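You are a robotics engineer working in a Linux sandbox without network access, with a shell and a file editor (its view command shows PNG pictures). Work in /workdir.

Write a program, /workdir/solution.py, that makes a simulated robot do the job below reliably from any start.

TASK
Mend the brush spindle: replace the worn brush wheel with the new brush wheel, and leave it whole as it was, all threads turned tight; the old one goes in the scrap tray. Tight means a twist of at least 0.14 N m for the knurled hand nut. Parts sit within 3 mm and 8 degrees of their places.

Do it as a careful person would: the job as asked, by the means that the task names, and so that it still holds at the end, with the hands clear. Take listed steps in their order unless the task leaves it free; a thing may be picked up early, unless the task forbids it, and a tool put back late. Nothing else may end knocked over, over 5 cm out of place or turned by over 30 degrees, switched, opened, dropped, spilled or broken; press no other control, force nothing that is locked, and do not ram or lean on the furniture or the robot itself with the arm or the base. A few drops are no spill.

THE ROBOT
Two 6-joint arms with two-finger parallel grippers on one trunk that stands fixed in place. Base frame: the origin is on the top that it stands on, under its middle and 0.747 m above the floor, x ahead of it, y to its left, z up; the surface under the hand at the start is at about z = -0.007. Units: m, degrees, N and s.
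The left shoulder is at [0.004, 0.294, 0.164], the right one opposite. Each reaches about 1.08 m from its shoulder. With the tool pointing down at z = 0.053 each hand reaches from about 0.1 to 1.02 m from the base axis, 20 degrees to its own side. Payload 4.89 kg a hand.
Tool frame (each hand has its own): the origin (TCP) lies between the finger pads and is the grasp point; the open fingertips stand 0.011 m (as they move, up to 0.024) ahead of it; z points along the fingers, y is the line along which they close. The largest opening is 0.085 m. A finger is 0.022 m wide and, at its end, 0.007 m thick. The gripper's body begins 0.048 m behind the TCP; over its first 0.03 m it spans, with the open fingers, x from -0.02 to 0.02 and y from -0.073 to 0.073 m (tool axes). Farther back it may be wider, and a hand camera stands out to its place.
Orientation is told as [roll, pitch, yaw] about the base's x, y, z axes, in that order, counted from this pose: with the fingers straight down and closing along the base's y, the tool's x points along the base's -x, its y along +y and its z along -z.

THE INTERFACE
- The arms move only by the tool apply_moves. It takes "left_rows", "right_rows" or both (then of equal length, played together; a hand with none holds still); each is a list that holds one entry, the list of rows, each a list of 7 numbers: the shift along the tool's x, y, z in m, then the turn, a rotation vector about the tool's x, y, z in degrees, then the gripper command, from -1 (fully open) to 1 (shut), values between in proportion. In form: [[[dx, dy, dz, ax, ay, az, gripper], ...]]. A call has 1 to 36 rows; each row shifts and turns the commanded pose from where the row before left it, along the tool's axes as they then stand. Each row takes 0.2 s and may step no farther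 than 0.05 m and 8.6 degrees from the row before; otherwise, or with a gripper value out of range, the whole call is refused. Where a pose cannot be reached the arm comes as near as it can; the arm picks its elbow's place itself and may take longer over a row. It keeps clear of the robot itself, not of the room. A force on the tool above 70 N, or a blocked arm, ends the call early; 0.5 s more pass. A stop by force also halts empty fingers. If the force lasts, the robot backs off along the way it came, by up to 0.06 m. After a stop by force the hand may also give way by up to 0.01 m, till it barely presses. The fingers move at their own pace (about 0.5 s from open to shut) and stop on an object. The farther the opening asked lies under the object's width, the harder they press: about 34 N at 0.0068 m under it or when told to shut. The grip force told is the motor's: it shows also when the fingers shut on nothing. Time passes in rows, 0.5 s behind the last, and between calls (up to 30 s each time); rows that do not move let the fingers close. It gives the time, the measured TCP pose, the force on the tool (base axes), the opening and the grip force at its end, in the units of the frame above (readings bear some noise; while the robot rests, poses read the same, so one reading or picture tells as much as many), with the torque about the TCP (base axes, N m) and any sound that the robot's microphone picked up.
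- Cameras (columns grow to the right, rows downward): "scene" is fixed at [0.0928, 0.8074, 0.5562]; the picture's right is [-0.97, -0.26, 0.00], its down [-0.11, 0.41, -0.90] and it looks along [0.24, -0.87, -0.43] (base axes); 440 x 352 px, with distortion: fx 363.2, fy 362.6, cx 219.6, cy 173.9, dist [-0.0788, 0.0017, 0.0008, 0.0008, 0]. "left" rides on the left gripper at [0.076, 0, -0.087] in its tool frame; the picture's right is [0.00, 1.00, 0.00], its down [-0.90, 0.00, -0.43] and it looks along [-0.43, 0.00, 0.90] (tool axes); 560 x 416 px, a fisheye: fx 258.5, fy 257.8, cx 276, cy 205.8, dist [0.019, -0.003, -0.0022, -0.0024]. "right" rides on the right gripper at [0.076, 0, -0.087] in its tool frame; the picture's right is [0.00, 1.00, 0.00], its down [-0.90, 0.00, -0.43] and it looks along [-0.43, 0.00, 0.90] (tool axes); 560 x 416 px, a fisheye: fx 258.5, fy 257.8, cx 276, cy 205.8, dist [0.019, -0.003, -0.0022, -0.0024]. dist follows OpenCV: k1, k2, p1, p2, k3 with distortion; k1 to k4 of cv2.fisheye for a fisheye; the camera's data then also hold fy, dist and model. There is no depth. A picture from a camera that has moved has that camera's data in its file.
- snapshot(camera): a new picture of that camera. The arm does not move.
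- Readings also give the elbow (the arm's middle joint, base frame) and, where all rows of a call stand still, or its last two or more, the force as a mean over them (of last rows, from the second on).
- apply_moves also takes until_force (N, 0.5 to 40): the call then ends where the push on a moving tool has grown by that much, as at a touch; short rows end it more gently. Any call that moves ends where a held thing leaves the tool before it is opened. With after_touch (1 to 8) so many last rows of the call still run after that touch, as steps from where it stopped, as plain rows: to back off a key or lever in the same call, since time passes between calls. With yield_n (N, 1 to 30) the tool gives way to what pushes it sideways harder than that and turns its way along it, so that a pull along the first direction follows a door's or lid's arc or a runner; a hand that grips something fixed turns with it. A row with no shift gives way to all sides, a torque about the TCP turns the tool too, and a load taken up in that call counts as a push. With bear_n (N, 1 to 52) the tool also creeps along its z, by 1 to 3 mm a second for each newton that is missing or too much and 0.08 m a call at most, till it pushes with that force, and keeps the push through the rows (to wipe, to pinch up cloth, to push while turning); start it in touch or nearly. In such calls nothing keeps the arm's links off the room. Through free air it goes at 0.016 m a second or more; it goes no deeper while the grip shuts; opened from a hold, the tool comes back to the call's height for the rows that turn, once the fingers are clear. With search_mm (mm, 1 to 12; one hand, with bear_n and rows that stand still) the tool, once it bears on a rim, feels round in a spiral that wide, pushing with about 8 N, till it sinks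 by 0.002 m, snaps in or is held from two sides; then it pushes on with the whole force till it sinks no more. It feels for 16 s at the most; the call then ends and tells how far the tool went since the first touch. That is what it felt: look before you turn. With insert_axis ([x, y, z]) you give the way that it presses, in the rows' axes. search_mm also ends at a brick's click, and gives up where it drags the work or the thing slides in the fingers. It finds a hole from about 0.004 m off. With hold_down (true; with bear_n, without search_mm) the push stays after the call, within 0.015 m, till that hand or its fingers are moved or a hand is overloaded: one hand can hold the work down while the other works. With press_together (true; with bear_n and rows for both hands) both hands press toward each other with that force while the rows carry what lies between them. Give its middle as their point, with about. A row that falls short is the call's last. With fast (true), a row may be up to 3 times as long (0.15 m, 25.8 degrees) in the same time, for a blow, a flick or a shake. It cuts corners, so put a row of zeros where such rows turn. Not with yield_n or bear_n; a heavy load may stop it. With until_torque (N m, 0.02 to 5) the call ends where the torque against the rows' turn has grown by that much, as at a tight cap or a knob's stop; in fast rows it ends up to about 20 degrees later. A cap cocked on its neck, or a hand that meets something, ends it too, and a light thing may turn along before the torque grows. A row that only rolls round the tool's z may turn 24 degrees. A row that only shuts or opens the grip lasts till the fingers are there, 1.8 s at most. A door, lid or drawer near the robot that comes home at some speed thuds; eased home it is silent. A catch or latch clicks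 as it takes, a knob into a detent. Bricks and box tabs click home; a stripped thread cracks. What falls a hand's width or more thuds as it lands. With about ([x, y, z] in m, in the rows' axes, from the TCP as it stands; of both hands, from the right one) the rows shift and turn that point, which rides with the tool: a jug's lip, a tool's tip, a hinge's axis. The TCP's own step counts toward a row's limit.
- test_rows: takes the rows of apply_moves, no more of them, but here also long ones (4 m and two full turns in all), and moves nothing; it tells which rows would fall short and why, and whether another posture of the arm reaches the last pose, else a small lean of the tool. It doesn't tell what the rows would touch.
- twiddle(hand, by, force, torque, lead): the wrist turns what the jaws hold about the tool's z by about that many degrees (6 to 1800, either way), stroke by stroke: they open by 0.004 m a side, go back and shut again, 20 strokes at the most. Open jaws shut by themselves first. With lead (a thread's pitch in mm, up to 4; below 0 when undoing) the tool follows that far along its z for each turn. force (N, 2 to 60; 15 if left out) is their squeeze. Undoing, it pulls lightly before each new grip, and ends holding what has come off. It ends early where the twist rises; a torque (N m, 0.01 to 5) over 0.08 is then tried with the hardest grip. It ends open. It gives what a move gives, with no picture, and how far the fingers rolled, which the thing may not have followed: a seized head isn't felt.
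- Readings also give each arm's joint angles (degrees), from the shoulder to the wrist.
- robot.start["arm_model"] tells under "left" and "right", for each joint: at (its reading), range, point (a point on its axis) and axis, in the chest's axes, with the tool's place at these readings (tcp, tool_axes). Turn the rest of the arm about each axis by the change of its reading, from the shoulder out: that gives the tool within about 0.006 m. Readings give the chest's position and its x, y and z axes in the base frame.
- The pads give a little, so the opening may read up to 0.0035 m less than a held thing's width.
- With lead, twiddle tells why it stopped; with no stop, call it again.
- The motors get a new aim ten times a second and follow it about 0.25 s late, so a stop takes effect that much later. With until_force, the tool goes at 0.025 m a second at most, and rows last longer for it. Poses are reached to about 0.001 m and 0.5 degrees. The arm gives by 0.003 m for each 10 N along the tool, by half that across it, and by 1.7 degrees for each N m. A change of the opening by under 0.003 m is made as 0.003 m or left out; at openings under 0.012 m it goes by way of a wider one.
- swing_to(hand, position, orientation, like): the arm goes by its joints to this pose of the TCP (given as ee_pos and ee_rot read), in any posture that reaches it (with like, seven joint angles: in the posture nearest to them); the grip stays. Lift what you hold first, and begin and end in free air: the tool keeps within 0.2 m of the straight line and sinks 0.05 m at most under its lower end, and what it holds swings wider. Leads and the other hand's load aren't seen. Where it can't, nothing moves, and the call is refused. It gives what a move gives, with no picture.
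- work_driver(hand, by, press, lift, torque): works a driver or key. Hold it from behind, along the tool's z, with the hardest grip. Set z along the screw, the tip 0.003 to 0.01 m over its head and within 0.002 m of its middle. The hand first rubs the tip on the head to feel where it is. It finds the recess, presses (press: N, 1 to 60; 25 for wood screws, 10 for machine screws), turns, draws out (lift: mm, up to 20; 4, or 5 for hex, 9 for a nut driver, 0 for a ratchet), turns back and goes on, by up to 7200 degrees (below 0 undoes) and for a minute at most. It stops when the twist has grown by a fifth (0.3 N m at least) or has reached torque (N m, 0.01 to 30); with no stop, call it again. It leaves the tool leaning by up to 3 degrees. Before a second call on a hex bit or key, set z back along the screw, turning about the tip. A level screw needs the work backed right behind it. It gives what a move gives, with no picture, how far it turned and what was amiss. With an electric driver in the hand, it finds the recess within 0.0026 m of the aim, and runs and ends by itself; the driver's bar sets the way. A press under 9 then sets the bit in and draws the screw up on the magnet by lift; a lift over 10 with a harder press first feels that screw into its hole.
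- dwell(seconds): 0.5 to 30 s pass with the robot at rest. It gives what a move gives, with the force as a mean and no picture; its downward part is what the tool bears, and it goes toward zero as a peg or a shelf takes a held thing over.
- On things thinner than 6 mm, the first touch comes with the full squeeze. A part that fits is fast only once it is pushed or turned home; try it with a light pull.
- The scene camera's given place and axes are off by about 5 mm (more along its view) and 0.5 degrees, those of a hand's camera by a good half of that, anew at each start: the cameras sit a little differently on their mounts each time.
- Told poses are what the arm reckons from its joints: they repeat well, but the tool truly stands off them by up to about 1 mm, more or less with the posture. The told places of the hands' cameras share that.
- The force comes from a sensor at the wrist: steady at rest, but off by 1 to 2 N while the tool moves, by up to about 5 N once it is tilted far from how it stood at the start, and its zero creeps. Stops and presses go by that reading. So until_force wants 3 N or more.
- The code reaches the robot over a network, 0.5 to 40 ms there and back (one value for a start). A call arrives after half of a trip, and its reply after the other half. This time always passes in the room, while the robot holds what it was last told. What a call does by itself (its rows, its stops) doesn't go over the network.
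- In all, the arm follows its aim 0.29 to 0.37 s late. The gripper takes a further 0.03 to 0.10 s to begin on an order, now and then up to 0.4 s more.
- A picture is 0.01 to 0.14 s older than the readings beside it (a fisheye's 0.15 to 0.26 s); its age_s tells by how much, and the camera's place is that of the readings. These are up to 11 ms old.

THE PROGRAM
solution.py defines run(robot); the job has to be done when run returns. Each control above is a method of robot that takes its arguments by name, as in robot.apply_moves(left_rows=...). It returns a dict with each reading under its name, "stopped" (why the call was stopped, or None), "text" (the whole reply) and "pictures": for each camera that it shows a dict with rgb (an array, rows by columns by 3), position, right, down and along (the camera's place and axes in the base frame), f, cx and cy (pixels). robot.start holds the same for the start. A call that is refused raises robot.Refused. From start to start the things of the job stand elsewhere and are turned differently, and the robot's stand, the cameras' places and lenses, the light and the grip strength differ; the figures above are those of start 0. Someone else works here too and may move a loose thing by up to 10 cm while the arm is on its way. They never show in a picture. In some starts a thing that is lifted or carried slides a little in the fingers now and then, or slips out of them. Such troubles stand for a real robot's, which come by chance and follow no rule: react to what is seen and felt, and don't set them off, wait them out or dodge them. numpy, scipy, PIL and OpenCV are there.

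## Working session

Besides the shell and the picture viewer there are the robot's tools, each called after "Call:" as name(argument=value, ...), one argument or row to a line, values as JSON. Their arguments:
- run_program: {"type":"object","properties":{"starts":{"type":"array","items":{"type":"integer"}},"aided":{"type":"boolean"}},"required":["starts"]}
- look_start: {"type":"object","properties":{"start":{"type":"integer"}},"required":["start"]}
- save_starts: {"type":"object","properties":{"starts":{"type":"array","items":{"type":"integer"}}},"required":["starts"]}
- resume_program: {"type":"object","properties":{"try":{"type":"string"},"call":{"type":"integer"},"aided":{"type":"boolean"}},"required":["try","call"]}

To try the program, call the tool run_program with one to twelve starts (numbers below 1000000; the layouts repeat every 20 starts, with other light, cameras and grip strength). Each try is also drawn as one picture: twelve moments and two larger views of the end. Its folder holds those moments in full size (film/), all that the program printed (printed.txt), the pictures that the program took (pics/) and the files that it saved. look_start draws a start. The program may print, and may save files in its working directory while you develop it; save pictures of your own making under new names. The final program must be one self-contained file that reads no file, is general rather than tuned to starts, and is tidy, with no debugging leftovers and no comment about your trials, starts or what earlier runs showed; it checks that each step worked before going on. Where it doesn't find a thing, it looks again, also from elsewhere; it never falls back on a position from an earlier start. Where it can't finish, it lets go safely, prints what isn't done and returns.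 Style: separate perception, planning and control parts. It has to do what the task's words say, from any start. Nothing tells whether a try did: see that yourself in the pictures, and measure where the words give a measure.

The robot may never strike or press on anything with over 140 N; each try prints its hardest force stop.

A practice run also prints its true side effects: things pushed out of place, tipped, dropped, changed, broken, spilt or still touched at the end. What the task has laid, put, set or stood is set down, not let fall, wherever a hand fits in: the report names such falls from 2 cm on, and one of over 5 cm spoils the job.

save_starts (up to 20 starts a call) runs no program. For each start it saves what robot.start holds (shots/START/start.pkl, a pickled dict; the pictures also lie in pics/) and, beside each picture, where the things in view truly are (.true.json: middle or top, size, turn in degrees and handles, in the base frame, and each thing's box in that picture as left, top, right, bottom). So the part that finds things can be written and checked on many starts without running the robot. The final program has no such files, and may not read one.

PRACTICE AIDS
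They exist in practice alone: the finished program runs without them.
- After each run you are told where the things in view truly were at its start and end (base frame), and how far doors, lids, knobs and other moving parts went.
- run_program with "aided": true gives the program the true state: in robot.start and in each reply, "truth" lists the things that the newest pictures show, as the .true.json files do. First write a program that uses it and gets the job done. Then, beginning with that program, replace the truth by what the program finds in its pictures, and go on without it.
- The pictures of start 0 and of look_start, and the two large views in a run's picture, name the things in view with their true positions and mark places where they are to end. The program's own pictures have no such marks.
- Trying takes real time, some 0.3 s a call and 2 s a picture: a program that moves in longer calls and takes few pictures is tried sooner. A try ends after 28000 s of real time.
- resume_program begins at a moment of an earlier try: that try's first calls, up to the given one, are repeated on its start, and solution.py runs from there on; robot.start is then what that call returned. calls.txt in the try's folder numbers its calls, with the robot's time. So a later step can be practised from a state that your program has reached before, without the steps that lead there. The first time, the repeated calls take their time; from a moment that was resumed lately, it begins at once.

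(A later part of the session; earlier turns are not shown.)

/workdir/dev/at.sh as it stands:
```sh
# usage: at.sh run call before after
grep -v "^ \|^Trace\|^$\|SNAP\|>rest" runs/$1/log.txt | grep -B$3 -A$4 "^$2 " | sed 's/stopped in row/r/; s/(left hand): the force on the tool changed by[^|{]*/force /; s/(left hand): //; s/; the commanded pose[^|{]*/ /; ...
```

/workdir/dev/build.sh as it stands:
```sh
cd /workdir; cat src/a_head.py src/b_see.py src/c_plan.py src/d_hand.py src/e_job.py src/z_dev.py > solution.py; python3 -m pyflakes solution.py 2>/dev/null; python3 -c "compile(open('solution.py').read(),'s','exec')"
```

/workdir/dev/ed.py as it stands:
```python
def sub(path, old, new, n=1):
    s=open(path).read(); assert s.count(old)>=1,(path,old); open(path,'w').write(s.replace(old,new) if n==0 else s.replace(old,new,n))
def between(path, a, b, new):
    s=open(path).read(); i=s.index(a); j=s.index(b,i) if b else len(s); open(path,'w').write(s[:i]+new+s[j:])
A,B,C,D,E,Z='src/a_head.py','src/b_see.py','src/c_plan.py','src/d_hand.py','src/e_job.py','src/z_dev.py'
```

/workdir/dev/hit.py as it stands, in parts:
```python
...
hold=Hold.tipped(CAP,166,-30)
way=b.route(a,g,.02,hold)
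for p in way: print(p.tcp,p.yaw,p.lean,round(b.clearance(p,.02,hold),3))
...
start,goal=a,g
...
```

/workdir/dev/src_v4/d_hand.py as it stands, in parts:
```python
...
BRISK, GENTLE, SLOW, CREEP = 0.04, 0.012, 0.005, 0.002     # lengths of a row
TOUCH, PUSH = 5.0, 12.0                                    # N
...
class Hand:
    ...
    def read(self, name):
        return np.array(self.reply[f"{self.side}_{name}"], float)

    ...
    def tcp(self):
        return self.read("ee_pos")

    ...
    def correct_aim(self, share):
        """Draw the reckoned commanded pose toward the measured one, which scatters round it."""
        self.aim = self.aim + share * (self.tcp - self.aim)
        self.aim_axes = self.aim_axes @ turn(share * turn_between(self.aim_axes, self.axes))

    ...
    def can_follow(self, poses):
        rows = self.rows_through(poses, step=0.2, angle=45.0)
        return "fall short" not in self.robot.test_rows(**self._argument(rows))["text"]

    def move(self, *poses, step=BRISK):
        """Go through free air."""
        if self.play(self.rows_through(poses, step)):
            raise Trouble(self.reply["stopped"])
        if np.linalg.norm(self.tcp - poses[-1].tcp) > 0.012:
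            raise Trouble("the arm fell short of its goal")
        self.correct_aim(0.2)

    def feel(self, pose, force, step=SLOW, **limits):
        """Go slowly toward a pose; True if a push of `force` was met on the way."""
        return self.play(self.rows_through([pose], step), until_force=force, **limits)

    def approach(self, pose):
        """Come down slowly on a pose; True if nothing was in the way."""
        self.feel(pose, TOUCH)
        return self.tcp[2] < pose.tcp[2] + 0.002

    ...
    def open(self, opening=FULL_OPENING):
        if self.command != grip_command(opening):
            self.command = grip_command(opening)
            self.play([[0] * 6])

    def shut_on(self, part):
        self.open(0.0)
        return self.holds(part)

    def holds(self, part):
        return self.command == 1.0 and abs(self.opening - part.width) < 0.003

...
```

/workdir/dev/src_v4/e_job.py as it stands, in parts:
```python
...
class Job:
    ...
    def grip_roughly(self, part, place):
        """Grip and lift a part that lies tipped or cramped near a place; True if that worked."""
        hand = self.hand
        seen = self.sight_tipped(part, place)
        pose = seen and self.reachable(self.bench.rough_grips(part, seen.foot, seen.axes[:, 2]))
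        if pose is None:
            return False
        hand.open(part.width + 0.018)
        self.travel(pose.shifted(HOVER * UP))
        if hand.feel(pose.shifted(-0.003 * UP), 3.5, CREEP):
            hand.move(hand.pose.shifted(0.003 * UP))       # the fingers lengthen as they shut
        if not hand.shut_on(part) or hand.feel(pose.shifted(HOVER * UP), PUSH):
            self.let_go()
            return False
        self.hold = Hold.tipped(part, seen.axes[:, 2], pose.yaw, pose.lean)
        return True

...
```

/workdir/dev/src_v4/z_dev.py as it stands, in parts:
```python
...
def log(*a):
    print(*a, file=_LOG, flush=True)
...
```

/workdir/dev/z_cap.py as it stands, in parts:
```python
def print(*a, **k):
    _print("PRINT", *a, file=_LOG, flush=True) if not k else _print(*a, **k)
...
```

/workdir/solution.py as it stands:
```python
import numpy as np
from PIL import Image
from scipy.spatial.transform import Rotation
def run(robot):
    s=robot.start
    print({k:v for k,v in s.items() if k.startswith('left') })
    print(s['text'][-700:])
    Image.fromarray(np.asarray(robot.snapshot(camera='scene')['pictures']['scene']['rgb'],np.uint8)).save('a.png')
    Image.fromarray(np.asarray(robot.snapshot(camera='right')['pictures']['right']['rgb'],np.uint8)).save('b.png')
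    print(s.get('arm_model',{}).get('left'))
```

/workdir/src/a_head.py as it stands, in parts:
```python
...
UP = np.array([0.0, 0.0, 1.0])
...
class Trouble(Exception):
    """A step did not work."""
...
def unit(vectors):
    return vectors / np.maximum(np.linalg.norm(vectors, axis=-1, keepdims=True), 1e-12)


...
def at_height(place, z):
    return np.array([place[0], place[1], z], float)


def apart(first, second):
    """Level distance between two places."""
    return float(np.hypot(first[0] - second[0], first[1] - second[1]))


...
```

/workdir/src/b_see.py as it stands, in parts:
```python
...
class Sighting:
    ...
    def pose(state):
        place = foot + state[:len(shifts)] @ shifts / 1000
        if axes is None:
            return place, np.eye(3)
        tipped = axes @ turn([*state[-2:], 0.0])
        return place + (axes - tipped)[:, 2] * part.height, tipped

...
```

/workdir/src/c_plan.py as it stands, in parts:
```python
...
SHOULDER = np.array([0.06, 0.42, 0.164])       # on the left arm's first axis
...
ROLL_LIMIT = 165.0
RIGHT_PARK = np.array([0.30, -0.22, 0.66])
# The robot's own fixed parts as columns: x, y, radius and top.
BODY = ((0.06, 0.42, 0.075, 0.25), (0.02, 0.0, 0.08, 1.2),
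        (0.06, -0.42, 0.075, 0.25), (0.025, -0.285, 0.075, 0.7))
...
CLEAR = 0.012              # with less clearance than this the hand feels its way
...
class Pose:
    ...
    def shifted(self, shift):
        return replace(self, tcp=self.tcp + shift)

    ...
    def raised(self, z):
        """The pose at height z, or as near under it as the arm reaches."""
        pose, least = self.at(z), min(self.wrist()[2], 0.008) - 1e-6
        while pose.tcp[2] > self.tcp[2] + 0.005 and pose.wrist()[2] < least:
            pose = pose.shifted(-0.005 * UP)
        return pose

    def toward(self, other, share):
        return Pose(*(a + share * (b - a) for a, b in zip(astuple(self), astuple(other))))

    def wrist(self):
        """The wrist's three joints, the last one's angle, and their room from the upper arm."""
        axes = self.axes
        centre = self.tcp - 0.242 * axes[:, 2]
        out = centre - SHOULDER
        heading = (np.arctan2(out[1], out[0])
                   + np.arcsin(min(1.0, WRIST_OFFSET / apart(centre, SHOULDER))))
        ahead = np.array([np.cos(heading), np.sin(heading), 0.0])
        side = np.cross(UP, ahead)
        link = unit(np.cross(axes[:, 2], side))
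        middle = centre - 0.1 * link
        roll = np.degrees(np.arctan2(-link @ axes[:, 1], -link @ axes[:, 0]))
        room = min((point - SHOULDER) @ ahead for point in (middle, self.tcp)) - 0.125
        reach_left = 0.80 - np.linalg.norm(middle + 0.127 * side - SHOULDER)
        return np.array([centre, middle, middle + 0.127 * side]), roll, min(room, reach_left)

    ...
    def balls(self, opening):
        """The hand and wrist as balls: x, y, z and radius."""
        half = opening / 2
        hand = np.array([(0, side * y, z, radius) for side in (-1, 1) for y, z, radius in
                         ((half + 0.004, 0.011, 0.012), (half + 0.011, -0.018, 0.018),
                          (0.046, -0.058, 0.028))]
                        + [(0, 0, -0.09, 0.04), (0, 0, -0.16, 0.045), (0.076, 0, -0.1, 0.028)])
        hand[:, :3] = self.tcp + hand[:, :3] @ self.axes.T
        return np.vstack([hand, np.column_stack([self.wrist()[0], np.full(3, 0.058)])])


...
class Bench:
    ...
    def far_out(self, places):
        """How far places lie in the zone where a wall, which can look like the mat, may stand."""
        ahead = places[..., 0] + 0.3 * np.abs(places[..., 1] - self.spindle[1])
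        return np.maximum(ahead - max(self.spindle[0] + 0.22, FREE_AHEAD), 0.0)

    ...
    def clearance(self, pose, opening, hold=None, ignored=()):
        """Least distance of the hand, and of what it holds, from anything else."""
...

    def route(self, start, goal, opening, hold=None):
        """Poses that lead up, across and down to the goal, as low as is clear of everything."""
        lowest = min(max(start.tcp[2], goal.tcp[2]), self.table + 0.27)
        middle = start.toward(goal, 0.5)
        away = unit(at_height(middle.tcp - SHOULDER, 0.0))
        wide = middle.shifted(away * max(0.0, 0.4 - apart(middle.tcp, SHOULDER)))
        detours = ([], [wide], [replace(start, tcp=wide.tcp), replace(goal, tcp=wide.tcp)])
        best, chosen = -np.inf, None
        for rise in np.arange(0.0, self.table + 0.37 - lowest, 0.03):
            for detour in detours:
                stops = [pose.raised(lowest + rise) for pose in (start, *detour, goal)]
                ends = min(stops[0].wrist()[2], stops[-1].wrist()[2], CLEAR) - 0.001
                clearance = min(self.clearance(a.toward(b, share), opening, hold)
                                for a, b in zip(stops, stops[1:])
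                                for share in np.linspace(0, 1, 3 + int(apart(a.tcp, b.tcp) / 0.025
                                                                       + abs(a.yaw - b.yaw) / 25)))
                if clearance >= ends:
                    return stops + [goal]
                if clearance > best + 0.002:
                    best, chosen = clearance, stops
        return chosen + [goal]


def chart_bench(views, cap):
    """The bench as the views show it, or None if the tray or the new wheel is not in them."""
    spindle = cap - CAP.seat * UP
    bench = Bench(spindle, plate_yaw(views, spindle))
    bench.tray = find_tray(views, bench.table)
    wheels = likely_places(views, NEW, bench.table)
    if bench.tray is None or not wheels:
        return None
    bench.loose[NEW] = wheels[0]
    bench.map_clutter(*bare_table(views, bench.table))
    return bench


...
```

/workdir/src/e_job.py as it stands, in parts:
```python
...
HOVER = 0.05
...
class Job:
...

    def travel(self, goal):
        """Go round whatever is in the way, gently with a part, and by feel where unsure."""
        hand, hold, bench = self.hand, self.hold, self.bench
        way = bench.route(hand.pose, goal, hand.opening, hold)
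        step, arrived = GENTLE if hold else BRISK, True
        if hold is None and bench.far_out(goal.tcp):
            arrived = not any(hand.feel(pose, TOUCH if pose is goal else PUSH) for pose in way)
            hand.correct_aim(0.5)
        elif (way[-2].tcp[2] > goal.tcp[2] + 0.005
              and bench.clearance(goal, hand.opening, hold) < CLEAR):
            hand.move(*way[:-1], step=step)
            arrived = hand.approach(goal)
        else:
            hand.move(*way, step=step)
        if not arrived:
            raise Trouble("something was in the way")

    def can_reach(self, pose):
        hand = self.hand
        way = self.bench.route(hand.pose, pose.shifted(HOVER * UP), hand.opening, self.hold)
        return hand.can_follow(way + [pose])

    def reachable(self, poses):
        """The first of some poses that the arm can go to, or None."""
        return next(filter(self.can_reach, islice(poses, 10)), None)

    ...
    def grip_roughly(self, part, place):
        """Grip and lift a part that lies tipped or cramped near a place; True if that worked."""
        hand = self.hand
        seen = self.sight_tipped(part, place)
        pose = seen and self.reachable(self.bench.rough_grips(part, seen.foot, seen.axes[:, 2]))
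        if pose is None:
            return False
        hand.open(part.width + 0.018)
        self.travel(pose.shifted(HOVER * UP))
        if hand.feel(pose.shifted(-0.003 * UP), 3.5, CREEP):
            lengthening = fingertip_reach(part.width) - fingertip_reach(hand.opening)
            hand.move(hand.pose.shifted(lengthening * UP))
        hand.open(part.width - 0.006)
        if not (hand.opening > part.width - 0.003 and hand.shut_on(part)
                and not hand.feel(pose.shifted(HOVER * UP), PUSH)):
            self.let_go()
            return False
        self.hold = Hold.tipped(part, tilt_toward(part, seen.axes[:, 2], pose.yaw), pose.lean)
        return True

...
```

View /tmp/o.png

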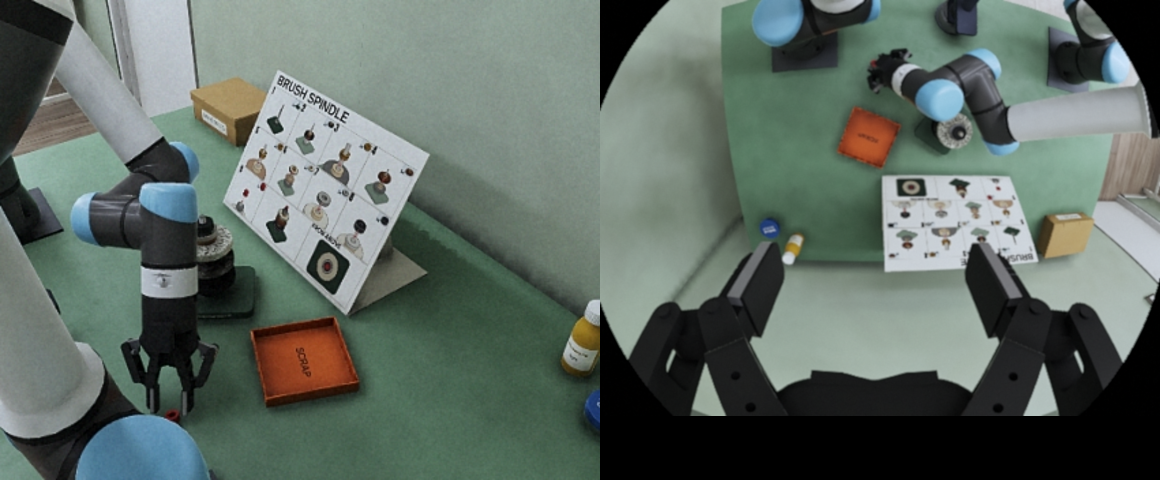

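```bash
cd /workdir; cp -r src dev/src_v5; cat > /tmp/e.py <<'E'
exec(open('dev/ed.py').read())
between(C,"    def route(","def chart_bench",'''    def route(self, start, goal, opening, hold=None):
        """Poses that lead up, across and down to the goal, and whether that way is free.

        It is the lowest and plainest way with room to spare, or else the least cramped one.
        """
        middle = start.toward(goal, 0.5)
        away = unit(at_height(middle.tcp - SHOULDER, 0.0))
        wide = middle.shifted(away * max(0.0, 0.4 - apart(middle.tcp, SHOULDER)))
        turn_midway, turn_in_the_open = ([replace(start, tcp=place), replace(goal, tcp=place)]
                                         for place in (wide.tcp, OPEN_AIR))
        heights = np.arange(min(max(start.tcp[2], goal.tcp[2]), self.table + 0.27),
                            self.table + 0.37, 0.03)
        cramped = []
        for height, detour in chain(product(heights, ([], [wide], turn_midway)),
                                    product(heights, [turn_in_the_open])):
            stops = [pose.raised(height) for pose in (start, *detour, goal)]
            wanted = min(stops[0].wrist()[2], stops[-1].wrist()[2], CLEAR) - 0.001
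            gaps = np.array([self.clearance(pose, opening, hold)
                             for a, b in zip(stops, stops[1:]) for pose in a.way_to(b)])
            if gaps.min() >= wanted:
                return stops + [goal], True
            cramped.append((gaps.min() > 0, np.minimum(gaps - wanted, 0.0).sum(), stops))
        free, _, stops = max(cramped, key=lambda way: way[:2])
        return stops + [goal], free


''')
sub(C,'''    def wrist(self):
        """The wrist's three joints, the last one's angle, and their room from the upper arm."""''','''    def way_to(self, other):
        count = 3 + int(apart(self.tcp, other.tcp) / 0.025
                        + np.hypot(other.yaw - self.yaw, 2 * (other.lean - self.lean)) / 25)
        return [self.toward(other, share) for share in np.linspace(0, 1, count)]

    def wrist(self):
        """The wrist's joints and the forearm's end, the last joint's angle, and the arm's room."""''')
sub(C,'''        reach_left = 0.80 - np.linalg.norm(middle + 0.127 * side - SHOULDER)
        return np.array([centre, middle, middle + 0.127 * side]), roll, min(room, reach_left)''','''        first = middle + 0.127 * side
        reach_left = 0.80 - np.linalg.norm(first - SHOULDER)
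        joints = np.array([centre, middle, first, first + 0.019 * (ahead - UP)])
        return joints, roll, min(room, reach_left)''')
sub(C,"np.full(3, 0.058)","np.full(4, 0.058)")
sub(C,"RIGHT_PARK = np.array([0.30, -0.22, 0.66])\n","RIGHT_PARK = np.array([0.30, -0.22, 0.66])\nOPEN_AIR = np.array([0.42, 0.15, 0.0])         # above it the hand turns clear of the robot\n")
between(E,"    def travel(","    def reachable",'''    def travel(self, goal):
        """Go round whatever is in the way, gently with a part, and by feel where unsure."""
        hand, hold, bench = self.hand, self.hold, self.bench
        way, free = bench.route(hand.pose, goal, hand.opening, hold)
        log("ROUTE", len(way), free)
        step, arrived = GENTLE if hold else BRISK, True
        if not free or (hold is None and bench.far_out(goal.tcp)):
            arrived = not any(hand.feel(pose, TOUCH if pose is goal else PUSH) for pose in way)
            hand.correct_aim(0.5)
        elif (way[-2].tcp[2] > goal.tcp[2] + 0.005
              and bench.clearance(goal, hand.opening, hold) < CLEAR):
            hand.move(*way[:-1], step=step)
            arrived = hand.approach(goal)
        else:
            hand.move(*way, step=step)
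        if not arrived:
            raise Trouble("something was in the way")

    def can_reach(self, pose):
        hand = self.hand
        way, free = self.bench.route(hand.pose, pose.shifted(HOVER * UP), hand.opening, self.hold)
        log("REACH", len(way), free)
        return free and hand.can_follow(way + [pose])

''')
E
python3 /tmp/e.py; sed -i 's/^way=b.route(a,g,.02,hold)/way,fr=b.route(a,g,.02,hold); print(fr)/' dev/hit.py; python3 dev/hit.py | sed -n '4,19p'; cat dev/parks.py | head -40
```

```text
       [ 0.302,  0.012,  0.241]]), np.float64(-69.10934047824793), np.float64(0.33071419768744853)) -130.2
(array([[ 0.236, -0.119,  0.243],
       [ 0.185, -0.035,  0.225],
       [ 0.292,  0.032,  0.225],
       [ 0.302,  0.016,  0.206]]), np.float64(-69.39204479018079), np.float64(0.32747068773414634)) -0.01828678809128194
(array([[0.363, 0.177, 0.197],
       [0.295, 0.2  , 0.268],
       [0.335, 0.321, 0.268],
       [0.353, 0.314, 0.249]]), np.float64(31.137396626169156), np.float64(0.10261566004440645))
True
[ 0.157 -0.215  0.218] -130.2 -30.2 0.03
[0.42  0.15  0.218] -130.2 -30.2 0.03
[0.42  0.15  0.218] 28 55 0.03
[0.188 0.084 0.218] 28 55 0.03
[0.188 0.084 0.059] 28 55 0.03
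0.0 [ 0.157 -0.215  0.218] -130 -30 0.03 [ 0.236 -0.122  0.427]
import pickle,sys,glob,re
exec(open('src/a_head.py').read()+open('src/b_see.py').read()+open('src/c_plan.py').read())
for d in sorted(glob.glob('runs/029*')+glob.glob('runs/031_start7[89]')+glob.glob('runs/031_start8*')+glob.glob('runs/026_start4[2-5]')+['runs/033_start9']):
    A=[pickle.load(open(f,'rb')) for f in sorted(glob.glob(d+'/s*.pkl'))[:40]]
    L=next(t for p in A for t in p['truth'] or [] if t['name']=='leaflet')
    w,dp,h=L['size']; u,v=np.meshgrid(np.linspace(-.5,.5,40),np.linspace(-.5,.5,40))
    pts=np.array(L['centre'])+np.column_stack([u.ravel()*w,v.ravel()*dp,v.ravel()*h])@turn(L['yaw']*UP).T
    b=chart_bench([View(p,A[12]['mount']) for p in A[:3]],A[12]['spindle']+CAP.seat*UP); out=[]; gaps=[]; far=[]; ways=[]
    for part in (CAP,NUT,FLANGE,BUFFING,SPACER,WORN):
        hold=Hold.planned(part); b.forget(part); pose=next(b.parking_places(hold,0.0),None)
        if pose is None: out.append('NONE '+part.name); continue
        f=hold.foot_at(pose); b.put(part,f); far.append(b.far_out(f)); ways.append(apart(f,b.spindle))
        gaps.append(min((cdist(q[:,:3],pts).min(axis=1)-q[:,3]).min() for z in np.arange(0,.2,.02) for q in [pose.shifted(z*UP).balls(.085 if z>.04 else .06)]))
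    print(d[14:],'way',*[round(100*x) for x in ways[2:]],'far',*[round(100*float(x)) for x in far[2:]],'leaf',round(1000*min(gaps)),*out)
```

```bash
cd /workdir; cat > /tmp/e.py <<'E'
exec(open('dev/ed.py').read())
sub(C,"to the goal, and whether that way is free.","to the goal, and how much room that way lacks.")
sub(C,"return stops + [goal], True","return stops + [goal], 0.0")
sub(C,'''            gaps = np.array([self.clearance(pose, opening, hold)
                             for a, b in zip(stops, stops[1:]) for pose in a.way_to(b)])
            if gaps.min() >= wanted:
''','''            lacks = [max(wanted - self.clearance(pose, opening, hold), 0.0)
                     for a, b in zip(stops, stops[1:]) for pose in a.way_to(b)]
            if not any(lacks):
''')
sub(C,'''            cramped.append((gaps.min() > 0, np.minimum(gaps - wanted, 0.0).sum(), stops))
        free, _, stops = max(cramped, key=lambda way: way[:2])
        return stops + [goal], free
''','''            cramped.append((stops, lacks))
        stops, lacks = min(cramped, key=lambda way: max(way[1]) + 0.2 * sum(way[1]))
        return stops + [goal], max(lacks)
''')
sub(E,"way, free = bench.route","way, lack = bench.route")
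sub(E,'log("ROUTE", len(way), free)','log("ROUTE", len(way), round(lack, 3))')
sub(E,'log("REACH", len(way), free)','log("REACH", len(way), round(lack, 3))')
sub(E,"if not free or (","if lack > CLEAR / 2 or (")
sub(E,"way, free = self.bench.route","way, lack = self.bench.route")
sub(E,"return free and hand","return lack < 2 * CLEAR and hand")
sub(C,'''"""The wrist's joints and the forearm's end, the last joint's angle, and the arm's room."""''','''"""The wrist's joints and the forearm's end; the last joint's angle; the arm's leeway."""''')
E
python3 /tmp/e.py; time python3 dev/parks.py; sh dev/build.sh
```

```text
42 way 27 32 35 19 far 0 0 0 0 leaf 47
43 way 15 26 15 37 far 0 0 0 0 leaf 72
44 way 15 28 19 40 far 0 0 0 0 leaf 72
45 way 23 31 37 41 far 0 0 0 0 leaf 22
46 way 16 28 15 23 far 0 0 0 0 leaf 53
47 way 21 35 22 17 far 0 0 0 0 leaf 98
48 way 16 16 22 27 far 0 0 0 0 leaf 44
49 way 30 35 33 51 far 0 0 0 0 leaf 68
50 way 16 24 20 27 far 0 0 0 0 leaf 100
51 way 19 25 22 30 far 0 0 0 0 leaf 103
52 way 16 25 20 28 far 0 0 0 0 leaf 57
53 way 19 25 16 26 far 0 0 0 0 leaf 71
54 way 16 18 16 22 far 0 0 0 0 leaf 63
55 way 15 20 15 22 far 0 0 0 0 leaf 128
56 way 15 15 16 24 far 0 0 0 0 leaf 59
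57 way 16 29 20 26 far 0 0 0 0 leaf 78
78 way 15 16 20 25 far 0 0 0 0 leaf 103
79 way 15 17 20 28 far 0 0 0 0 leaf 49
80 way 15 24 24 36 far 0 0 0 0 leaf 73
81 way 15 21 18 25 far 0 0 0 0 leaf 135
9 way 22 31 26 22 far 0 0 0 0 leaf 52
real	0m24.108s
user	0m23.754s
sys	0m0.542s
```

Call:
run_program(
  starts=[82,83,84,85,86,87,88,89,90,91],
  aided=true,
)

```text
start 82: the program ran to its end; ended at 736 s after 445 calls; force stops 1, the hardest at 77 N; side effects: none; picture: runs/040_start82/film.png
truly, at the start (base frame, m): spindle stand middle [0.209, 0.055, 0.082], turned -79.0 degrees; black brush wheel middle [0.209, 0.055, 0.051], turned -79.0 degrees; new brush wheel middle [0.337, 0.188, 0.007], turned 160.0 degrees; buffing wheel middle [0.209, 0.055, 0.123], turned -79.0 degrees; clamp flange middle [0.209, 0.055, 0.14], turned -79.0 degrees; knurled hand nut middle [0.209, 0.055, 0.152], turned -79.0 degrees; end cap middle [0.209, 0.055, 0.17], turned -79.0 degrees; worn brush wheel middle [0.209, 0.055, 0.087], turned -79.0 degrees; scrap tray inside top [0.33, -0.124, -0.002], turned -105.0 degrees; leaflet middle [0.589, 0.084, 0.127], turned -80.0 degrees; scrap tray middle [0.33, -0.124, 0.005], turned -105.0 degrees; bearing oil bottle cap middle [0.668, -0.387, 0.114], turned -84.0 degrees
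truly, at the end (base frame, m): spindle stand middle [0.209, 0.055, 0.082], turned -79.0 degrees; black brush wheel middle [0.209, 0.055, 0.051], turned -79.0 degrees; new brush wheel middle [0.209, 0.056, 0.087], turned -138.0 degrees; buffing wheel middle [0.208, 0.055, 0.123], turned -18.0 degrees; clamp flange middle [0.209, 0.055, 0.14], turned -123.0 degrees; knurled hand nut middle [0.209, 0.055, 0.152], turned -143.0 degrees; end cap middle [0.209, 0.055, 0.17], turned -80.0 degrees; worn brush wheel middle [0.333, -0.12, 0.011], turned -92.0 degrees; scrap tray inside top [0.33, -0.124, -0.002], turned -105.0 degrees; scrap tray middle [0.33, -0.124, 0.005], turned -105.0 degrees; leaflet middle [0.589, 0.084, 0.127], turned -80.0 degrees
445 The spindle is mended and the worn wheel lies in the scrap tray.
445 robot 735.6 s, real 889 s, calls 445

start 83: the program ran to its end; ended at 670 s after 418 calls; force stops 0; side effects: none; picture: runs/040_start83/film.png
truly, at the start (base frame, m): spindle stand middle [0.254, 0.073, 0.084], turned -109.0 degrees; black brush wheel middle [0.254, 0.073, 0.053], turned -109.0 degrees; new brush wheel middle [0.386, 0.28, 0.009], turned -131.0 degrees; buffing wheel middle [0.254, 0.073, 0.124], turned -109.0 degrees; clamp flange middle [0.254, 0.073, 0.141], turned -109.0 degrees; knurled hand nut middle [0.254, 0.073, 0.154], turned -109.0 degrees; end cap middle [0.254, 0.073, 0.172], turned -109.0 degrees; worn brush wheel middle [0.254, 0.073, 0.089], turned -109.0 degrees; scrap tray inside top [0.153, -0.15, 0.0], turned -80.0 degrees; bearing oil bottle cap middle [0.616, -0.458, 0.116], turned -94.0 degrees; leaflet middle [0.616, 0.117, 0.129], turned -98.0 degrees; bearing oil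 bottle middle [0.616, -0.458, 0.059], turned -94.0 degrees
truly, at the end (base frame, m): spindle stand middle [0.254, 0.073, 0.084], turned -109.0 degrees; black brush wheel middle [0.254, 0.073, 0.053], turned -109.0 degrees; new brush wheel middle [0.254, 0.073, 0.089], turned -109.0 degrees; buffing wheel middle [0.254, 0.073, 0.124], turned -109.0 degrees; clamp flange middle [0.254, 0.073, 0.141], turned -107.0 degrees; knurled hand nut middle [0.254, 0.073, 0.154], turned -100.0 degrees; end cap middle [0.254, 0.073, 0.173], turned -141.0 degrees; worn brush wheel middle [0.152, -0.145, 0.013], turned -108.0 degrees; scrap tray inside top [0.153, -0.15, 0.0], turned -80.0 degrees
418 The spindle is mended and the worn wheel lies in the scrap tray.
418 robot 670.3 s, real 863 s, calls 418

start 84: the program ran to its end; ended at 632 s after 393 calls; force stops 0; side effects: none; picture: runs/040_start84/film.png
truly, at the start (base frame, m): spindle stand middle [0.254, 0.011, 0.084], turned -93.0 degrees; black brush wheel middle [0.254, 0.011, 0.053], turned -93.0 degrees; new brush wheel middle [0.292, 0.171, 0.009], turned -135.0 degrees; buffing wheel middle [0.254, 0.011, 0.124], turned -93.0 degrees; clamp flange middle [0.254, 0.011, 0.141], turned -93.0 degrees; knurled hand nut middle [0.254, 0.011, 0.154], turned -92.0 degrees; end cap middle [0.254, 0.011, 0.172], turned -93.0 degrees; worn brush wheel middle [0.254, 0.011, 0.088], turned -93.0 degrees; scrap tray inside top [0.235, -0.205, 0.0], turned -135.0 degrees; bearing oil bottle cap middle [0.536, -0.537, 0.116], turned -103.0 degrees; bearing oil bottle middle [0.536, -0.537, 0.059], turned -103.0 degrees; leaflet middle [0.596, 0.004, 0.129], turned -89.0 degrees
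truly, at the end (base frame, m): spindle stand middle [0.254, 0.011, 0.084], turned -93.0 degrees; black brush wheel middle [0.254, 0.011, 0.053], turned -93.0 degrees; new brush wheel middle [0.255, 0.011, 0.088], turned -151.0 degrees; buffing wheel middle [0.255, 0.011, 0.124], turned -93.0 degrees; clamp flange middle [0.254, 0.011, 0.141], turned -63.0 degrees; knurled hand nut middle [0.254, 0.011, 0.154], turned -171.0 degrees; end cap middle [0.254, 0.011, 0.172], turned -166.0 degrees; worn brush wheel middle [0.236, -0.201, 0.013], turned -93.0 degrees; scrap tray inside top [0.235, -0.205, 0.0], turned -135.0 degrees; leaflet middle [0.596, 0.004, 0.129], turned -89.0 degrees
393 The spindle is mended and the worn wheel lies in the scrap tray.
393 robot 632.3 s, real 807 s, calls 393

start 85: the program ran to its end; ended at 655 s after 395 calls; force stops 0; side effects: none; picture: runs/040_start85/film.png
truly, at the start (base frame, m): spindle stand middle [0.235, 0.122, 0.084], turned -81.0 degrees; black brush wheel middle [0.235, 0.122, 0.052], turned -81.0 degrees; new brush wheel middle [0.275, 0.291, 0.008], turned -82.0 degrees; buffing wheel middle [0.235, 0.122, 0.124], turned -81.0 degrees; clamp flange middle [0.235, 0.122, 0.141], turned -81.0 degrees; knurled hand nut middle [0.235, 0.122, 0.153], turned -81.0 degrees; end cap middle [0.235, 0.122, 0.172], turned -81.0 degrees; worn brush wheel middle [0.235, 0.122, 0.088], turned -81.0 degrees; scrap tray inside top [0.19, -0.107, 0.0], turned -78.0 degrees; leaflet middle [0.521, 0.227, 0.128], turned -68.0 degrees; spares box lid middle [0.523, 0.682, 0.062], turned -78.0 degrees; bearing oil bottle cap middle [0.711, -0.321, 0.115], turned -81.0 degrees; spares box middle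 [0.523, 0.682, 0.034], turned -78.0 degrees; bearing oil bottle middle [0.711, -0.321, 0.059], turned -81.0 degrees
truly, at the end (base frame, m): spindle stand middle [0.235, 0.122, 0.084], turned -81.0 degrees; black brush wheel middle [0.235, 0.122, 0.052], turned -81.0 degrees; new brush wheel middle [0.235, 0.122, 0.088], turned -18.0 degrees; buffing wheel middle [0.235, 0.122, 0.124], turned -78.0 degrees; clamp flange middle [0.235, 0.122, 0.141], turned -110.0 degrees; knurled hand nut middle [0.235, 0.122, 0.153], turned 89.0 degrees; end cap middle [0.235, 0.122, 0.172], turned -78.0 degrees; worn brush wheel middle [0.19, -0.104, 0.012], turned -76.0 degrees; scrap tray inside top [0.19, -0.107, 0.0], turned -78.0 degrees; scrap tray middle [0.19, -0.107, 0.007], turned -78.0 degrees; leaflet middle [0.521, 0.227, 0.128], turned -68.0 degrees
395 The spindle is mended and the worn wheel lies in the scrap tray.
395 robot 655.3 s, real 817 s, calls 395

start 86: the program ran to its end; ended at 625 s after 396 calls; force stops 0; side effects: none; picture: runs/040_start86/film.png
truly, at the start (base frame, m): spindle stand middle [0.343, 0.14, 0.087], turned -67.0 degrees; black brush wheel middle [0.343, 0.14, 0.056], turned -67.0 degrees; new brush wheel middle [0.23, 0.299, 0.012], turned -117.0 degrees; buffing wheel middle [0.343, 0.14, 0.128], turned -67.0 degrees; clamp flange middle [0.343, 0.14, 0.145], turned -67.0 degrees; knurled hand nut middle [0.343, 0.14, 0.157], turned -67.0 degrees; end cap middle [0.343, 0.14, 0.175], turned -67.0 degrees; worn brush wheel middle [0.343, 0.14, 0.092], turned -67.0 degrees; scrap tray inside top [0.387, -0.137, 0.004], turned -110.0 degrees; leaflet middle [0.576, 0.224, 0.132], turned -88.0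 degrees
truly, at the end (base frame, m): spindle stand middle [0.343, 0.14, 0.087], turned -67.0 degrees; black brush wheel middle [0.343, 0.14, 0.056], turned -67.0 degrees; new brush wheel middle [0.343, 0.14, 0.092], turned -127.0 degrees; buffing wheel middle [0.343, 0.14, 0.128], turned -70.0 degrees; clamp flange middle [0.343, 0.14, 0.145], turned 12.0 degrees; knurled hand nut middle [0.343, 0.14, 0.157], turned 176.0 degrees; end cap middle [0.343, 0.14, 0.175], turned -67.0 degrees; worn brush wheel middle [0.39, -0.135, 0.016], turned -82.0 degrees; scrap tray inside top [0.387, -0.137, 0.004], turned -110.0 degrees; scrap tray middle [0.387, -0.137, 0.011], turned -110.0 degrees
396 The spindle is mended and the worn wheel lies in the scrap tray.
396 robot 625.2 s, real 804 s, calls 396

start 87: the program ran to its end; ended at 686 s after 417 calls; force stops 0; side effects: none; picture: runs/040_start87/film.png
truly, at the start (base frame, m): spindle stand middle [0.32, -0.024, 0.081], turned -33.0 degrees; black brush wheel middle [0.32, -0.024, 0.05], turned -33.0 degrees; new brush wheel middle [0.333, 0.199, 0.006], turned 66.0 degrees; buffing wheel middle [0.32, -0.024, 0.121], turned -33.0 degrees; clamp flange middle [0.32, -0.024, 0.138], turned -33.0 degrees; knurled hand nut middle [0.32, -0.024, 0.151], turned -33.0 degrees; end cap middle [0.32, -0.024, 0.169], turned -33.0 degrees; worn brush wheel middle [0.32, -0.024, 0.085], turned -33.0 degrees; scrap tray inside top [0.364, -0.239, -0.003], turned -112.0 degrees; bearing oil bottle cap middle [0.71, -0.491, 0.113], turned -90.0 degrees; leaflet middle [0.575, 0.013, 0.126], turned -89.0 degrees; bearing oil bottle middle [0.71, -0.491, 0.056], turned -90.0 degrees; scrap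 tray middle [0.364, -0.239, 0.004], turned -112.0 degrees; spindle grease tin lid middle [0.66, -0.581, 0.016], turned -75.0 degrees
truly, at the end (base frame, m): spindle stand middle [0.32, -0.024, 0.081], turned -33.0 degrees; black brush wheel middle [0.32, -0.024, 0.05], turned -33.0 degrees; new brush wheel middle [0.32, -0.023, 0.085], turned -34.0 degrees; buffing wheel middle [0.32, -0.023, 0.121], turned -33.0 degrees; clamp flange middle [0.321, -0.024, 0.138], turned -33.0 degrees; knurled hand nut middle [0.32, -0.024, 0.151], turned -50.0 degrees; end cap middle [0.32, -0.024, 0.169], turned -31.0 degrees; worn brush wheel middle [0.363, -0.242, 0.01], turned -122.0 degrees; scrap tray inside top [0.364, -0.239, -0.003], turned -112.0 degrees; leaflet middle [0.575, 0.013, 0.126], turned -89.0 degrees
417 The spindle is mended and the worn wheel lies in the scrap tray.
417 robot 686.4 s, real 840 s, calls 417

start 88: the program ran to its end; ended at 663 s after 431 calls; force stops 0; side effects: none; picture: runs/040_start88/film.png
truly, at the start (base frame, m): spindle stand middle [0.349, 0.12, 0.085], turned -98.0 degrees; black brush wheel middle [0.349, 0.12, 0.053], turned -98.0 degrees; new brush wheel middle [0.309, 0.282, 0.01], turned -148.0 degrees; buffing wheel middle [0.349, 0.12, 0.125], turned -98.0 degrees; clamp flange middle [0.349, 0.12, 0.142], turned -98.0 degrees; knurled hand nut middle [0.349, 0.12, 0.155], turned -98.0 degrees; end cap middle [0.349, 0.12, 0.173], turned -98.0 degrees; worn brush wheel middle [0.349, 0.12, 0.089], turned -98.0 degrees; scrap tray inside top [0.338, -0.115, 0.001], turned -85.0 degrees; leaflet middle [0.599, 0.256, 0.13], turned -74.0 degrees; scrap tray middle [0.338, -0.115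, 0.008], turned -85.0 degrees
truly, at the end (base frame, m): spindle stand middle [0.349, 0.12, 0.085], turned -98.0 degrees; black brush wheel middle [0.349, 0.12, 0.053], turned -98.0 degrees; new brush wheel middle [0.35, 0.12, 0.089], turned -158.0 degrees; buffing wheel middle [0.35, 0.12, 0.125], turned -96.0 degrees; clamp flange middle [0.349, 0.119, 0.142], turned -98.0 degrees; knurled hand nut middle [0.349, 0.12, 0.155], turned -126.0 degrees; end cap middle [0.349, 0.12, 0.173], turned -128.0 degrees; worn brush wheel middle [0.337, -0.111, 0.014], turned -98.0 degrees; scrap tray inside top [0.338, -0.115, 0.001], turned -85.0 degrees; scrap tray middle [0.338, -0.115, 0.008], turned -85.0 degrees
146 Setback: the buffing wheel slipped out of the fingers
431 The spindle is mended and the worn wheel lies in the scrap tray.
431 robot 662.8 s, real 807 s, calls 431

start 89: the program ran to its end; ended at 663 s after 400 calls; force stops 0; side effects: none; picture: runs/040_start89/film.png
truly, at the start (base frame, m): spindle stand middle [0.253, 0.093, 0.088], turned -51.0 degrees; black brush wheel middle [0.253, 0.093, 0.056], turned -51.0 degrees; new brush wheel middle [0.204, 0.284, 0.012], turned -49.0 degrees; buffing wheel middle [0.253, 0.093, 0.128], turned -51.0 degrees; clamp flange middle [0.253, 0.093, 0.145], turned -51.0 degrees; knurled hand nut middle [0.253, 0.093, 0.158], turned -51.0 degrees; end cap middle [0.253, 0.093, 0.176], turned -51.0 degrees; worn brush wheel middle [0.253, 0.093, 0.092], turned -51.0 degrees; scrap tray inside top [0.273, -0.093, 0.004], turned -80.0 degrees; leaflet middle [0.531, 0.082, 0.133], turned -85.0 degrees
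truly, at the end (base frame, m): spindle stand middle [0.253, 0.093, 0.088], turned -51.0 degrees; black brush wheel middle [0.253, 0.092, 0.056], turned -50.0 degrees; new brush wheel middle [0.253, 0.093, 0.092], turned -52.0 degrees; buffing wheel middle [0.253, 0.093, 0.128], turned -48.0 degrees; clamp flange middle [0.253, 0.093, 0.145], turned -35.0 degrees; knurled hand nut middle [0.253, 0.093, 0.158], turned 164.0 degrees; end cap middle [0.253, 0.093, 0.176], turned -54.0 degrees; worn brush wheel middle [0.274, -0.088, 0.016], turned -18.0 degrees; scrap tray inside top [0.273, -0.093, 0.004], turned -80.0 degrees; leaflet middle [0.531, 0.082, 0.133], turned -85.0 degrees; scrap tray middle [0.273, -0.093, 0.011], turned -80.0 degrees
400 The spindle is mended and the worn wheel lies in the scrap tray.
400 robot 663.3 s, real 805 s, calls 400

start 90: the program ran to its end; ended at 624 s after 393 calls; force stops 0; side effects: none; picture: runs/040_start90/film.png
truly, at the start (base frame, m): spindle stand middle [0.452, 0.096, 0.081], turned -88.0 degrees; black brush wheel middle [0.452, 0.096, 0.05], turned -88.0 degrees; new brush wheel middle [0.253, 0.027, 0.006], turned 96.0 degrees; buffing wheel middle [0.452, 0.096, 0.121], turned -88.0 degrees; clamp flange middle [0.452, 0.096, 0.138], turned -88.0 degrees; knurled hand nut middle [0.452, 0.096, 0.151], turned -88.0 degrees; end cap middle [0.452, 0.096, 0.169], turned -88.0 degrees; worn brush wheel middle [0.452, 0.096, 0.085], turned -88.0 degrees; scrap tray inside top [0.443, -0.1, -0.003], turned -101.0 degrees; scrap tray middle [0.443, -0.1, 0.004], turned -101.0 degrees; leaflet middle [0.716, 0.114, 0.126], turned -91.0 degrees
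truly, at the end (base frame, m): spindle stand middle [0.452, 0.096, 0.081], turned -88.0 degrees; black brush wheel middle [0.452, 0.096, 0.05], turned -88.0 degrees; new brush wheel middle [0.452, 0.096, 0.085], turned 92.0 degrees; buffing wheel middle [0.452, 0.096, 0.121], turned -89.0 degrees; clamp flange middle [0.452, 0.096, 0.138], turned -104.0 degrees; knurled hand nut middle [0.452, 0.096, 0.151], turned 156.0 degrees; end cap middle [0.452, 0.096, 0.169], turned -104.0 degrees; worn brush wheel middle [0.444, -0.096, 0.01], turned -88.0 degrees; scrap tray inside top [0.443, -0.1, -0.003], turned -101.0 degrees; scrap tray middle [0.443, -0.1, 0.004], turned -101.0 degrees
393 The spindle is mended and the worn wheel lies in the scrap tray.
393 robot 624.2 s, real 797 s, calls 393

start 91: the program ran to its end; ended at 646 s after 394 calls; force stops 0; side effects: none; picture: runs/040_start91/film.png
truly, at the start (base frame, m): spindle stand middle [0.232, 0.207, 0.085], turned -73.0 degrees; black brush wheel middle [0.232, 0.207, 0.053], turned -73.0 degrees; new brush wheel middle [0.449, 0.143, 0.009], turned -115.0 degrees; buffing wheel middle [0.232, 0.207, 0.125], turned -73.0 degrees; clamp flange middle [0.232, 0.207, 0.142], turned -73.0 degrees; knurled hand nut middle [0.232, 0.207, 0.155], turned -73.0 degrees; end cap middle [0.232, 0.207, 0.173], turned -73.0 degrees; worn brush wheel middle [0.232, 0.207, 0.089], turned -73.0 degrees; scrap tray inside top [0.187, -0.012, 0.001], turned -128.0 degrees; leaflet middle [0.645, 0.017, 0.129], turned -99.0 degrees; scrap tray middle [0.187, -0.012, 0.008], turned -128.0 degrees; spares box lid middle [0.707, 0.628, 0.063], turned -92.0 degrees
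truly, at the end (base frame, m): spindle stand middle [0.232, 0.207, 0.085], turned -73.0 degrees; black brush wheel middle [0.232, 0.207, 0.053], turned -73.0 degrees; new brush wheel middle [0.232, 0.207, 0.089], turned -133.0 degrees; buffing wheel middle [0.232, 0.207, 0.125], turned -73.0 degrees; clamp flange middle [0.232, 0.207, 0.142], turned -89.0 degrees; knurled hand nut middle [0.232, 0.207, 0.155], turned -101.0 degrees; end cap middle [0.232, 0.207, 0.173], turned -59.0 degrees; worn brush wheel middle [0.193, -0.009, 0.013], turned -74.0 degrees; scrap tray inside top [0.187, -0.012, 0.001], turned -128.0 degrees; scrap tray middle [0.187, -0.012, 0.008], turned -128.0 degrees
394 The spindle is mended and the worn wheel lies in the scrap tray.
394 robot 645.9 s, real 809 s, calls 394
```

```bash
cd /workdir; n=$(grep "passed its limit" runs/040_start82/log.txt | head -1 | cut -d' ' -f1); sh dev/at.sh 040_start82 $n 9 6; grep -h "^ROUTE\|^REACH" runs/040*/log.txt | sort | uniq -c
```

```text
STEP fit the clamp flange
REACH 3 0.0
282 TEST every row is in reach
ROUTE 3 0.0
283 t478.9 travel>move [330.5 299.8 68.2] [-0.1 -0.1 -0.1] F [0.1 1.0 0.1] Tz 0.01 op 0.0853 0.0 
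NOTE table clamp flange snap 41 [0.0 -0.1 0.0] sup 0.74 vs truth [0.5 -0.3 0.5] tilt 0 yaw -123.0
286 t480.9 grip>move [330.9 300.2 47.6] [-0.1 -0.1 -0.1] F [0.1 1.1 -0.2] Tz 0.02 op 0.0853 0.1 
287 t482.3 grip>open [330.9 300.1 47.7] [-0.1 -0.2 -0.1] F [0.2 0.9 -0.2] Tz 0.03 op 0.0632 0.1 
288 t484.4 approach>feel [331.4 300.0 17.4] [-0.1 -0.2 -0.1] F [0.0 0.9 -0.4] Tz 0.02 op 0.0632 0.1 
289 t485.3 shut_on>open [331.7 299.9 19.2] [-0.1 -0.1 -0.1] F [-1.6 0.7 5.2] Tz 0.0 op 0.0149 0.2 STOP r 1 the force on the tool passed its limit at 77 N (the readings are from after the sto
290 t487.2 let_go>open [331.8 299.9 18.8] [-0.1 -0.2 -0.1] F [0.0 0.8 -0.5] Tz -0.01 op 0.0327 0.1 {'stops so far': '1, the hardest at 77 N'} 
291 t488.3 let_go>move [331.0 299.8 68.6] [-0.1 -0.3 -0.1] F [0.0 0.9 -0.6] Tz -0.01 op 0.0327 0.1 {'stops so far': '1, the hardest at 77 N'} 
292 t489.5 let_go>open [331.0 299.7 68.4] [-0.1 -0.2 -0.1] F [0.1 0.8 -0.8] Tz -0.01 op 0.0848 0.0 {'stops so far': '1, the hardest at 77 N'} 
REACH 3 0.0
293 TEST every row is in reach
ROUTE 3 0.0
    238 REACH 3 0.0
      7 REACH 4 0.0
      2 REACH 5 0.0
    407 ROUTE 3 0.0
     10 ROUTE 4 0.0
      3 ROUTE 5 0.0
```

```bash
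cd /workdir; sh dev/at.sh 040_start82 294 0 24 | grep -v "^REACH\|^ROUTE\|TEST" | cut -c1-150 | head -14; grep -h "shut_on>open" runs/040*/log.txt runs/031*/log.txt | grep "grip>shut_on" | sed 's/.*F \[\([^]]*\)\].* op \([0-9.]*\) .*/\1 \2/' | python3 -c "
import sys,numpy as np
a=np.array([[float(x) for x in l.split()] for l in sys.stdin])
for w in (.0197,.0303,.0342,.0385,.0448):
    s=a[abs(a[:,3]-w)<.0019]; print(w,len(s),np.percentile(s[:,2],[0,50,95,100]))
print(a[a[:,3]<.017])"
```

```text
294 t490.6 travel>move [331.0 299.7 67.3] [-0.1 -0.2 -0.1] F [0.5 1.4 -0.7] Tz 0.0 op 0.0848 0.0 {'stops so far': '1, the hardest at 77 N'} 
NOTE table clamp flange snap 42 [-50.9 3.9 0.0] sup 0.56 vs truth [1.6 -0.4 0.5] tilt 0 yaw -123.0
298 t493.7 travel>move [280.3 304.3 85.3] [0.1 29.7 -0.1] F [-0.3 2.4 -0.8] Tz 0.19 op 0.0848 0.1 {'stops so far': '1, the hardest at 77 N'} 
302 t498.5 travel>move [280.3 303.8 84.7] [-0.1 -30.2 89.9] F [0.4 0.1 1.2] Tz 0.06 op 0.0848 0.0 {'stops so far': '1, the hardest at 77 N'} 
306 t506.2 travel>move [336.7 247.5 84.6] [0.1 -10.2 -134.8] F [0.3 1.1 -0.9] Tz 0.02 op 0.0848 0.1 {'stops so far': '1, the hardest at 77 N'} 
TIPPED clamp flange [279.6 303.6 -5.0] 43 3 ('[278.7 303.8 -5.9]', '[-0.03 0.02 1.00]', 0.76) truth [278 304 -1] tilt 0 yaw -123.0
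310 t516.3 grip_roughly>open [336.7 247.5 84.5] [0.1 -10.2 -135.2] F [0.5 0.8 -0.8] Tz 0.01 op 0.0629 0.1 {'stops so far': '1, the hardest at 77 N'} 
311 t520.8 travel>move [283.5 304.2 69.3] [0.0 30.0 -0.1] F [0.0 2.1 -0.2] Tz 0.19 op 0.0629 0.0 {'stops so far': '1, the hardest at 77 N'} 
312 t527.1 grip_roughly>feel [284.9 303.8 16.0] [0.0 29.9 -0.2] F [-0.8 2.2 0.4] Tz 0.2 op 0.0629 0.1 STOP r 27 force {'stops so far': '1, the hardest
313 t528.0 grip_roughly>move [284.5 303.9 19.4] [0.0 29.9 -0.1] F [-0.9 2.1 -0.4] Tz 0.17 op 0.0629 0.0 {'stops so far': '1, the hardest at 77 N'} 
314 t529.0 grip_roughly>open [284.5 303.8 19.4] [0.1 29.9 -0.1] F [-0.7 1.9 -0.4] Tz 0.16 op 0.0448 19.9 {'stops so far': '1, the hardest at 77 N'} 
315 t530.4 shut_on>open [284.5 303.8 19.4] [0.1 29.9 -0.1] F [-0.8 1.9 -0.4] Tz 0.17 op 0.0448 34.2 {'stops so far': '1, the hardest at 77 N'} 
316 t533.1 grip_roughly>feel [284.0 304.5 69.4] [0.1 29.9 -0.1] F [-0.6 1.9 -1.9] Tz 0.14 op 0.0448 34.2 {'stops so far': '1, the hardest at 77 N'} 
0.0197 44 [-0.3   0.55  1.2   1.4 ]
0.0303 44 [-0.5    0.6    1.185  1.2  ]
0.0342 44 [-0.5  0.6  1.4  2.1]
0.0385 89 [-1.1   0.8   2.66  3.5 ]
0.0448 44 [-0.2   0.65  2.37  2.7 ]
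[[-1.6     0.7     5.2     0.0149]]
```

```bash
cd /workdir; cat > /tmp/e.py <<'E'
exec(open('dev/ed.py').read())
sub(D,'''    def shut_on(self, part):
        self.open(0.0)
''','''    def shut_on(self, part):
        """True if the fingers have the part. Empty ones stop short: they lengthen as they shut."""
        self.open(part.width - 0.006)
        if self.opening > part.width - 0.003:
            self.open(0.0)
''')
sub(E,'''        hand.open(part.width - 0.006)
        if not (hand.opening > part.width - 0.003 and hand.shut_on(part)
                and not hand.feel(pose.shifted(HOVER * UP), PUSH)):
''','''        if not hand.shut_on(part) or hand.feel(pose.shifted(HOVER * UP), PUSH):
''')
E
python3 /tmp/e.py; sh dev/build.sh; cat dev/z_trials.py >> solution.py; cat dev/z_trials.py
```

```text
def print(*a, **k):
    _print("PRINT", *a, file=_LOG, flush=True) if not k else _print(*a, **k)
def _run(robot):
    global ATTEMPTS
    job = Job(robot); hand = job.hand
    rng = np.random.default_rng(int(abs(robot.start["left_ee_pos"][0] * 1e4 + robot.start["left_wrist_force"][0] * 10)) + SEED)
    for name, step in list(job.steps())[:6]:
        log("STEP", name)
        if not job.attempt(step):
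            return
    bench = job.bench; ATTEMPTS = 2
    yaw = _STATE["truth"].get("spindle stand", {"yaw": bench.shaft_corner - 30})["yaw"]
    def edge(out):
        sides = [turn((yaw + a) * UP) @ (h + out, rng.uniform(-0.03, 0.03), 0) + bench.spindle for a, h in ((0, .075), (90, .06), (180, .075), (270, .06))]
        return max(sides, key=lambda p: min(apart(p, q) for q in bench.loose.values()) - 0.3 * p[0])
    def ring(r):
        return bench.spindle + turn(rng.uniform(0, 360) * UP) @ (r, 0, 0)
    def release(place, z):
        for dz in np.arange(0, 0.2, 0.01):
            poses = bench.grips(job.hold, at_height(place, bench.table + z + dz), least=0.003)
            poses = [p for p in poses if bench.clearance(p.shifted(0.011 * UP), 0.05, job.hold) > 0.003]
            if poses: break
        job.travel(job.first_reachable(poses))
    def on_edge():
        hold = replace(job.hold, lean=82.0); job.hold = hold
        pose = job.first_reachable(p.shifted(0.04 * UP) for p in bench.parking_places(hold, 0.0) if (p.shifted(0.04 * UP).balls(0.03) @ [0, 0, 1, -1]).min() > bench.table + 0.005 and abs(p.axes[:, 2] @ unit(p.wrist()[0][2] - p.wrist()[0][1])) < 0.6)
        job.travel(pose.shifted(0.1 * UP)); hand.feel(pose, 8.0)
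    trials = [("edge", SPACER, on_edge), ("edge", SPACER, on_edge),
              ("plate edge", NEW, lambda: release(bench.spindle + 0.099 * unit(edge(0.0) - bench.spindle), 0.025)),
              ("plate edge", FLANGE, lambda: release(edge(rng.uniform(0.002, 0.015)), 0.025)),
              ("plate edge", SPACER, lambda: release(edge(rng.uniform(0.002, 0.012)), 0.025)),
              ("plate", SPACER, lambda: release(ring(0.063), 0.03)),
              ("in tray", SPACER, lambda: release(bench.tray[0] + turn(bench.tray[1] * UP) @ (rng.uniform(0.02, 0.05), 0, 0), 0.03)),
              ("tray rim", BUFFING, lambda: release(bench.tray[0] + turn(bench.tray[1] * UP) @ (rng.uniform(0.04, 0.1), 0, 0), 0.04)),
              ("on flange", BUFFING, lambda: release(bench.loose[FLANGE] + turn(rng.uniform(0, 360) * UP) @ (0.03, 0, 0), 0.04))]
    lost = set()
    for index in rng.permutation(len(trials)):
        name, part, go = trials[index]
        if part in lost or (ONLY and name not in ONLY): continue
        try:
            if not job.attempt(lambda: job.fetch(part)):
                lost.add(part); continue
            go()
            hand.open(hand.opening + 0.012); hand.rest(); job.hold = None
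            hand.move(hand.pose.shifted(0.06 * UP))
            log("TRIAL", name, part.name, "call", _STATE["n"], "snap", _STATE["snap"])
            job.recover()
            log("LIES", _truth(part))
            ok = job.attempt(lambda: (job.fetch(part), job.park()))
            log("RESULT", name, part.name, ok, "call", _STATE["n"], _truth(part))
            if not ok: lost.add(part); job.give_up()
        except (Trouble, KeyError) as e:
            log("SETUP FAILED", name, part.name, e); job.give_up()
SEED = 1
ONLY = ("plate", "plate edge")
```

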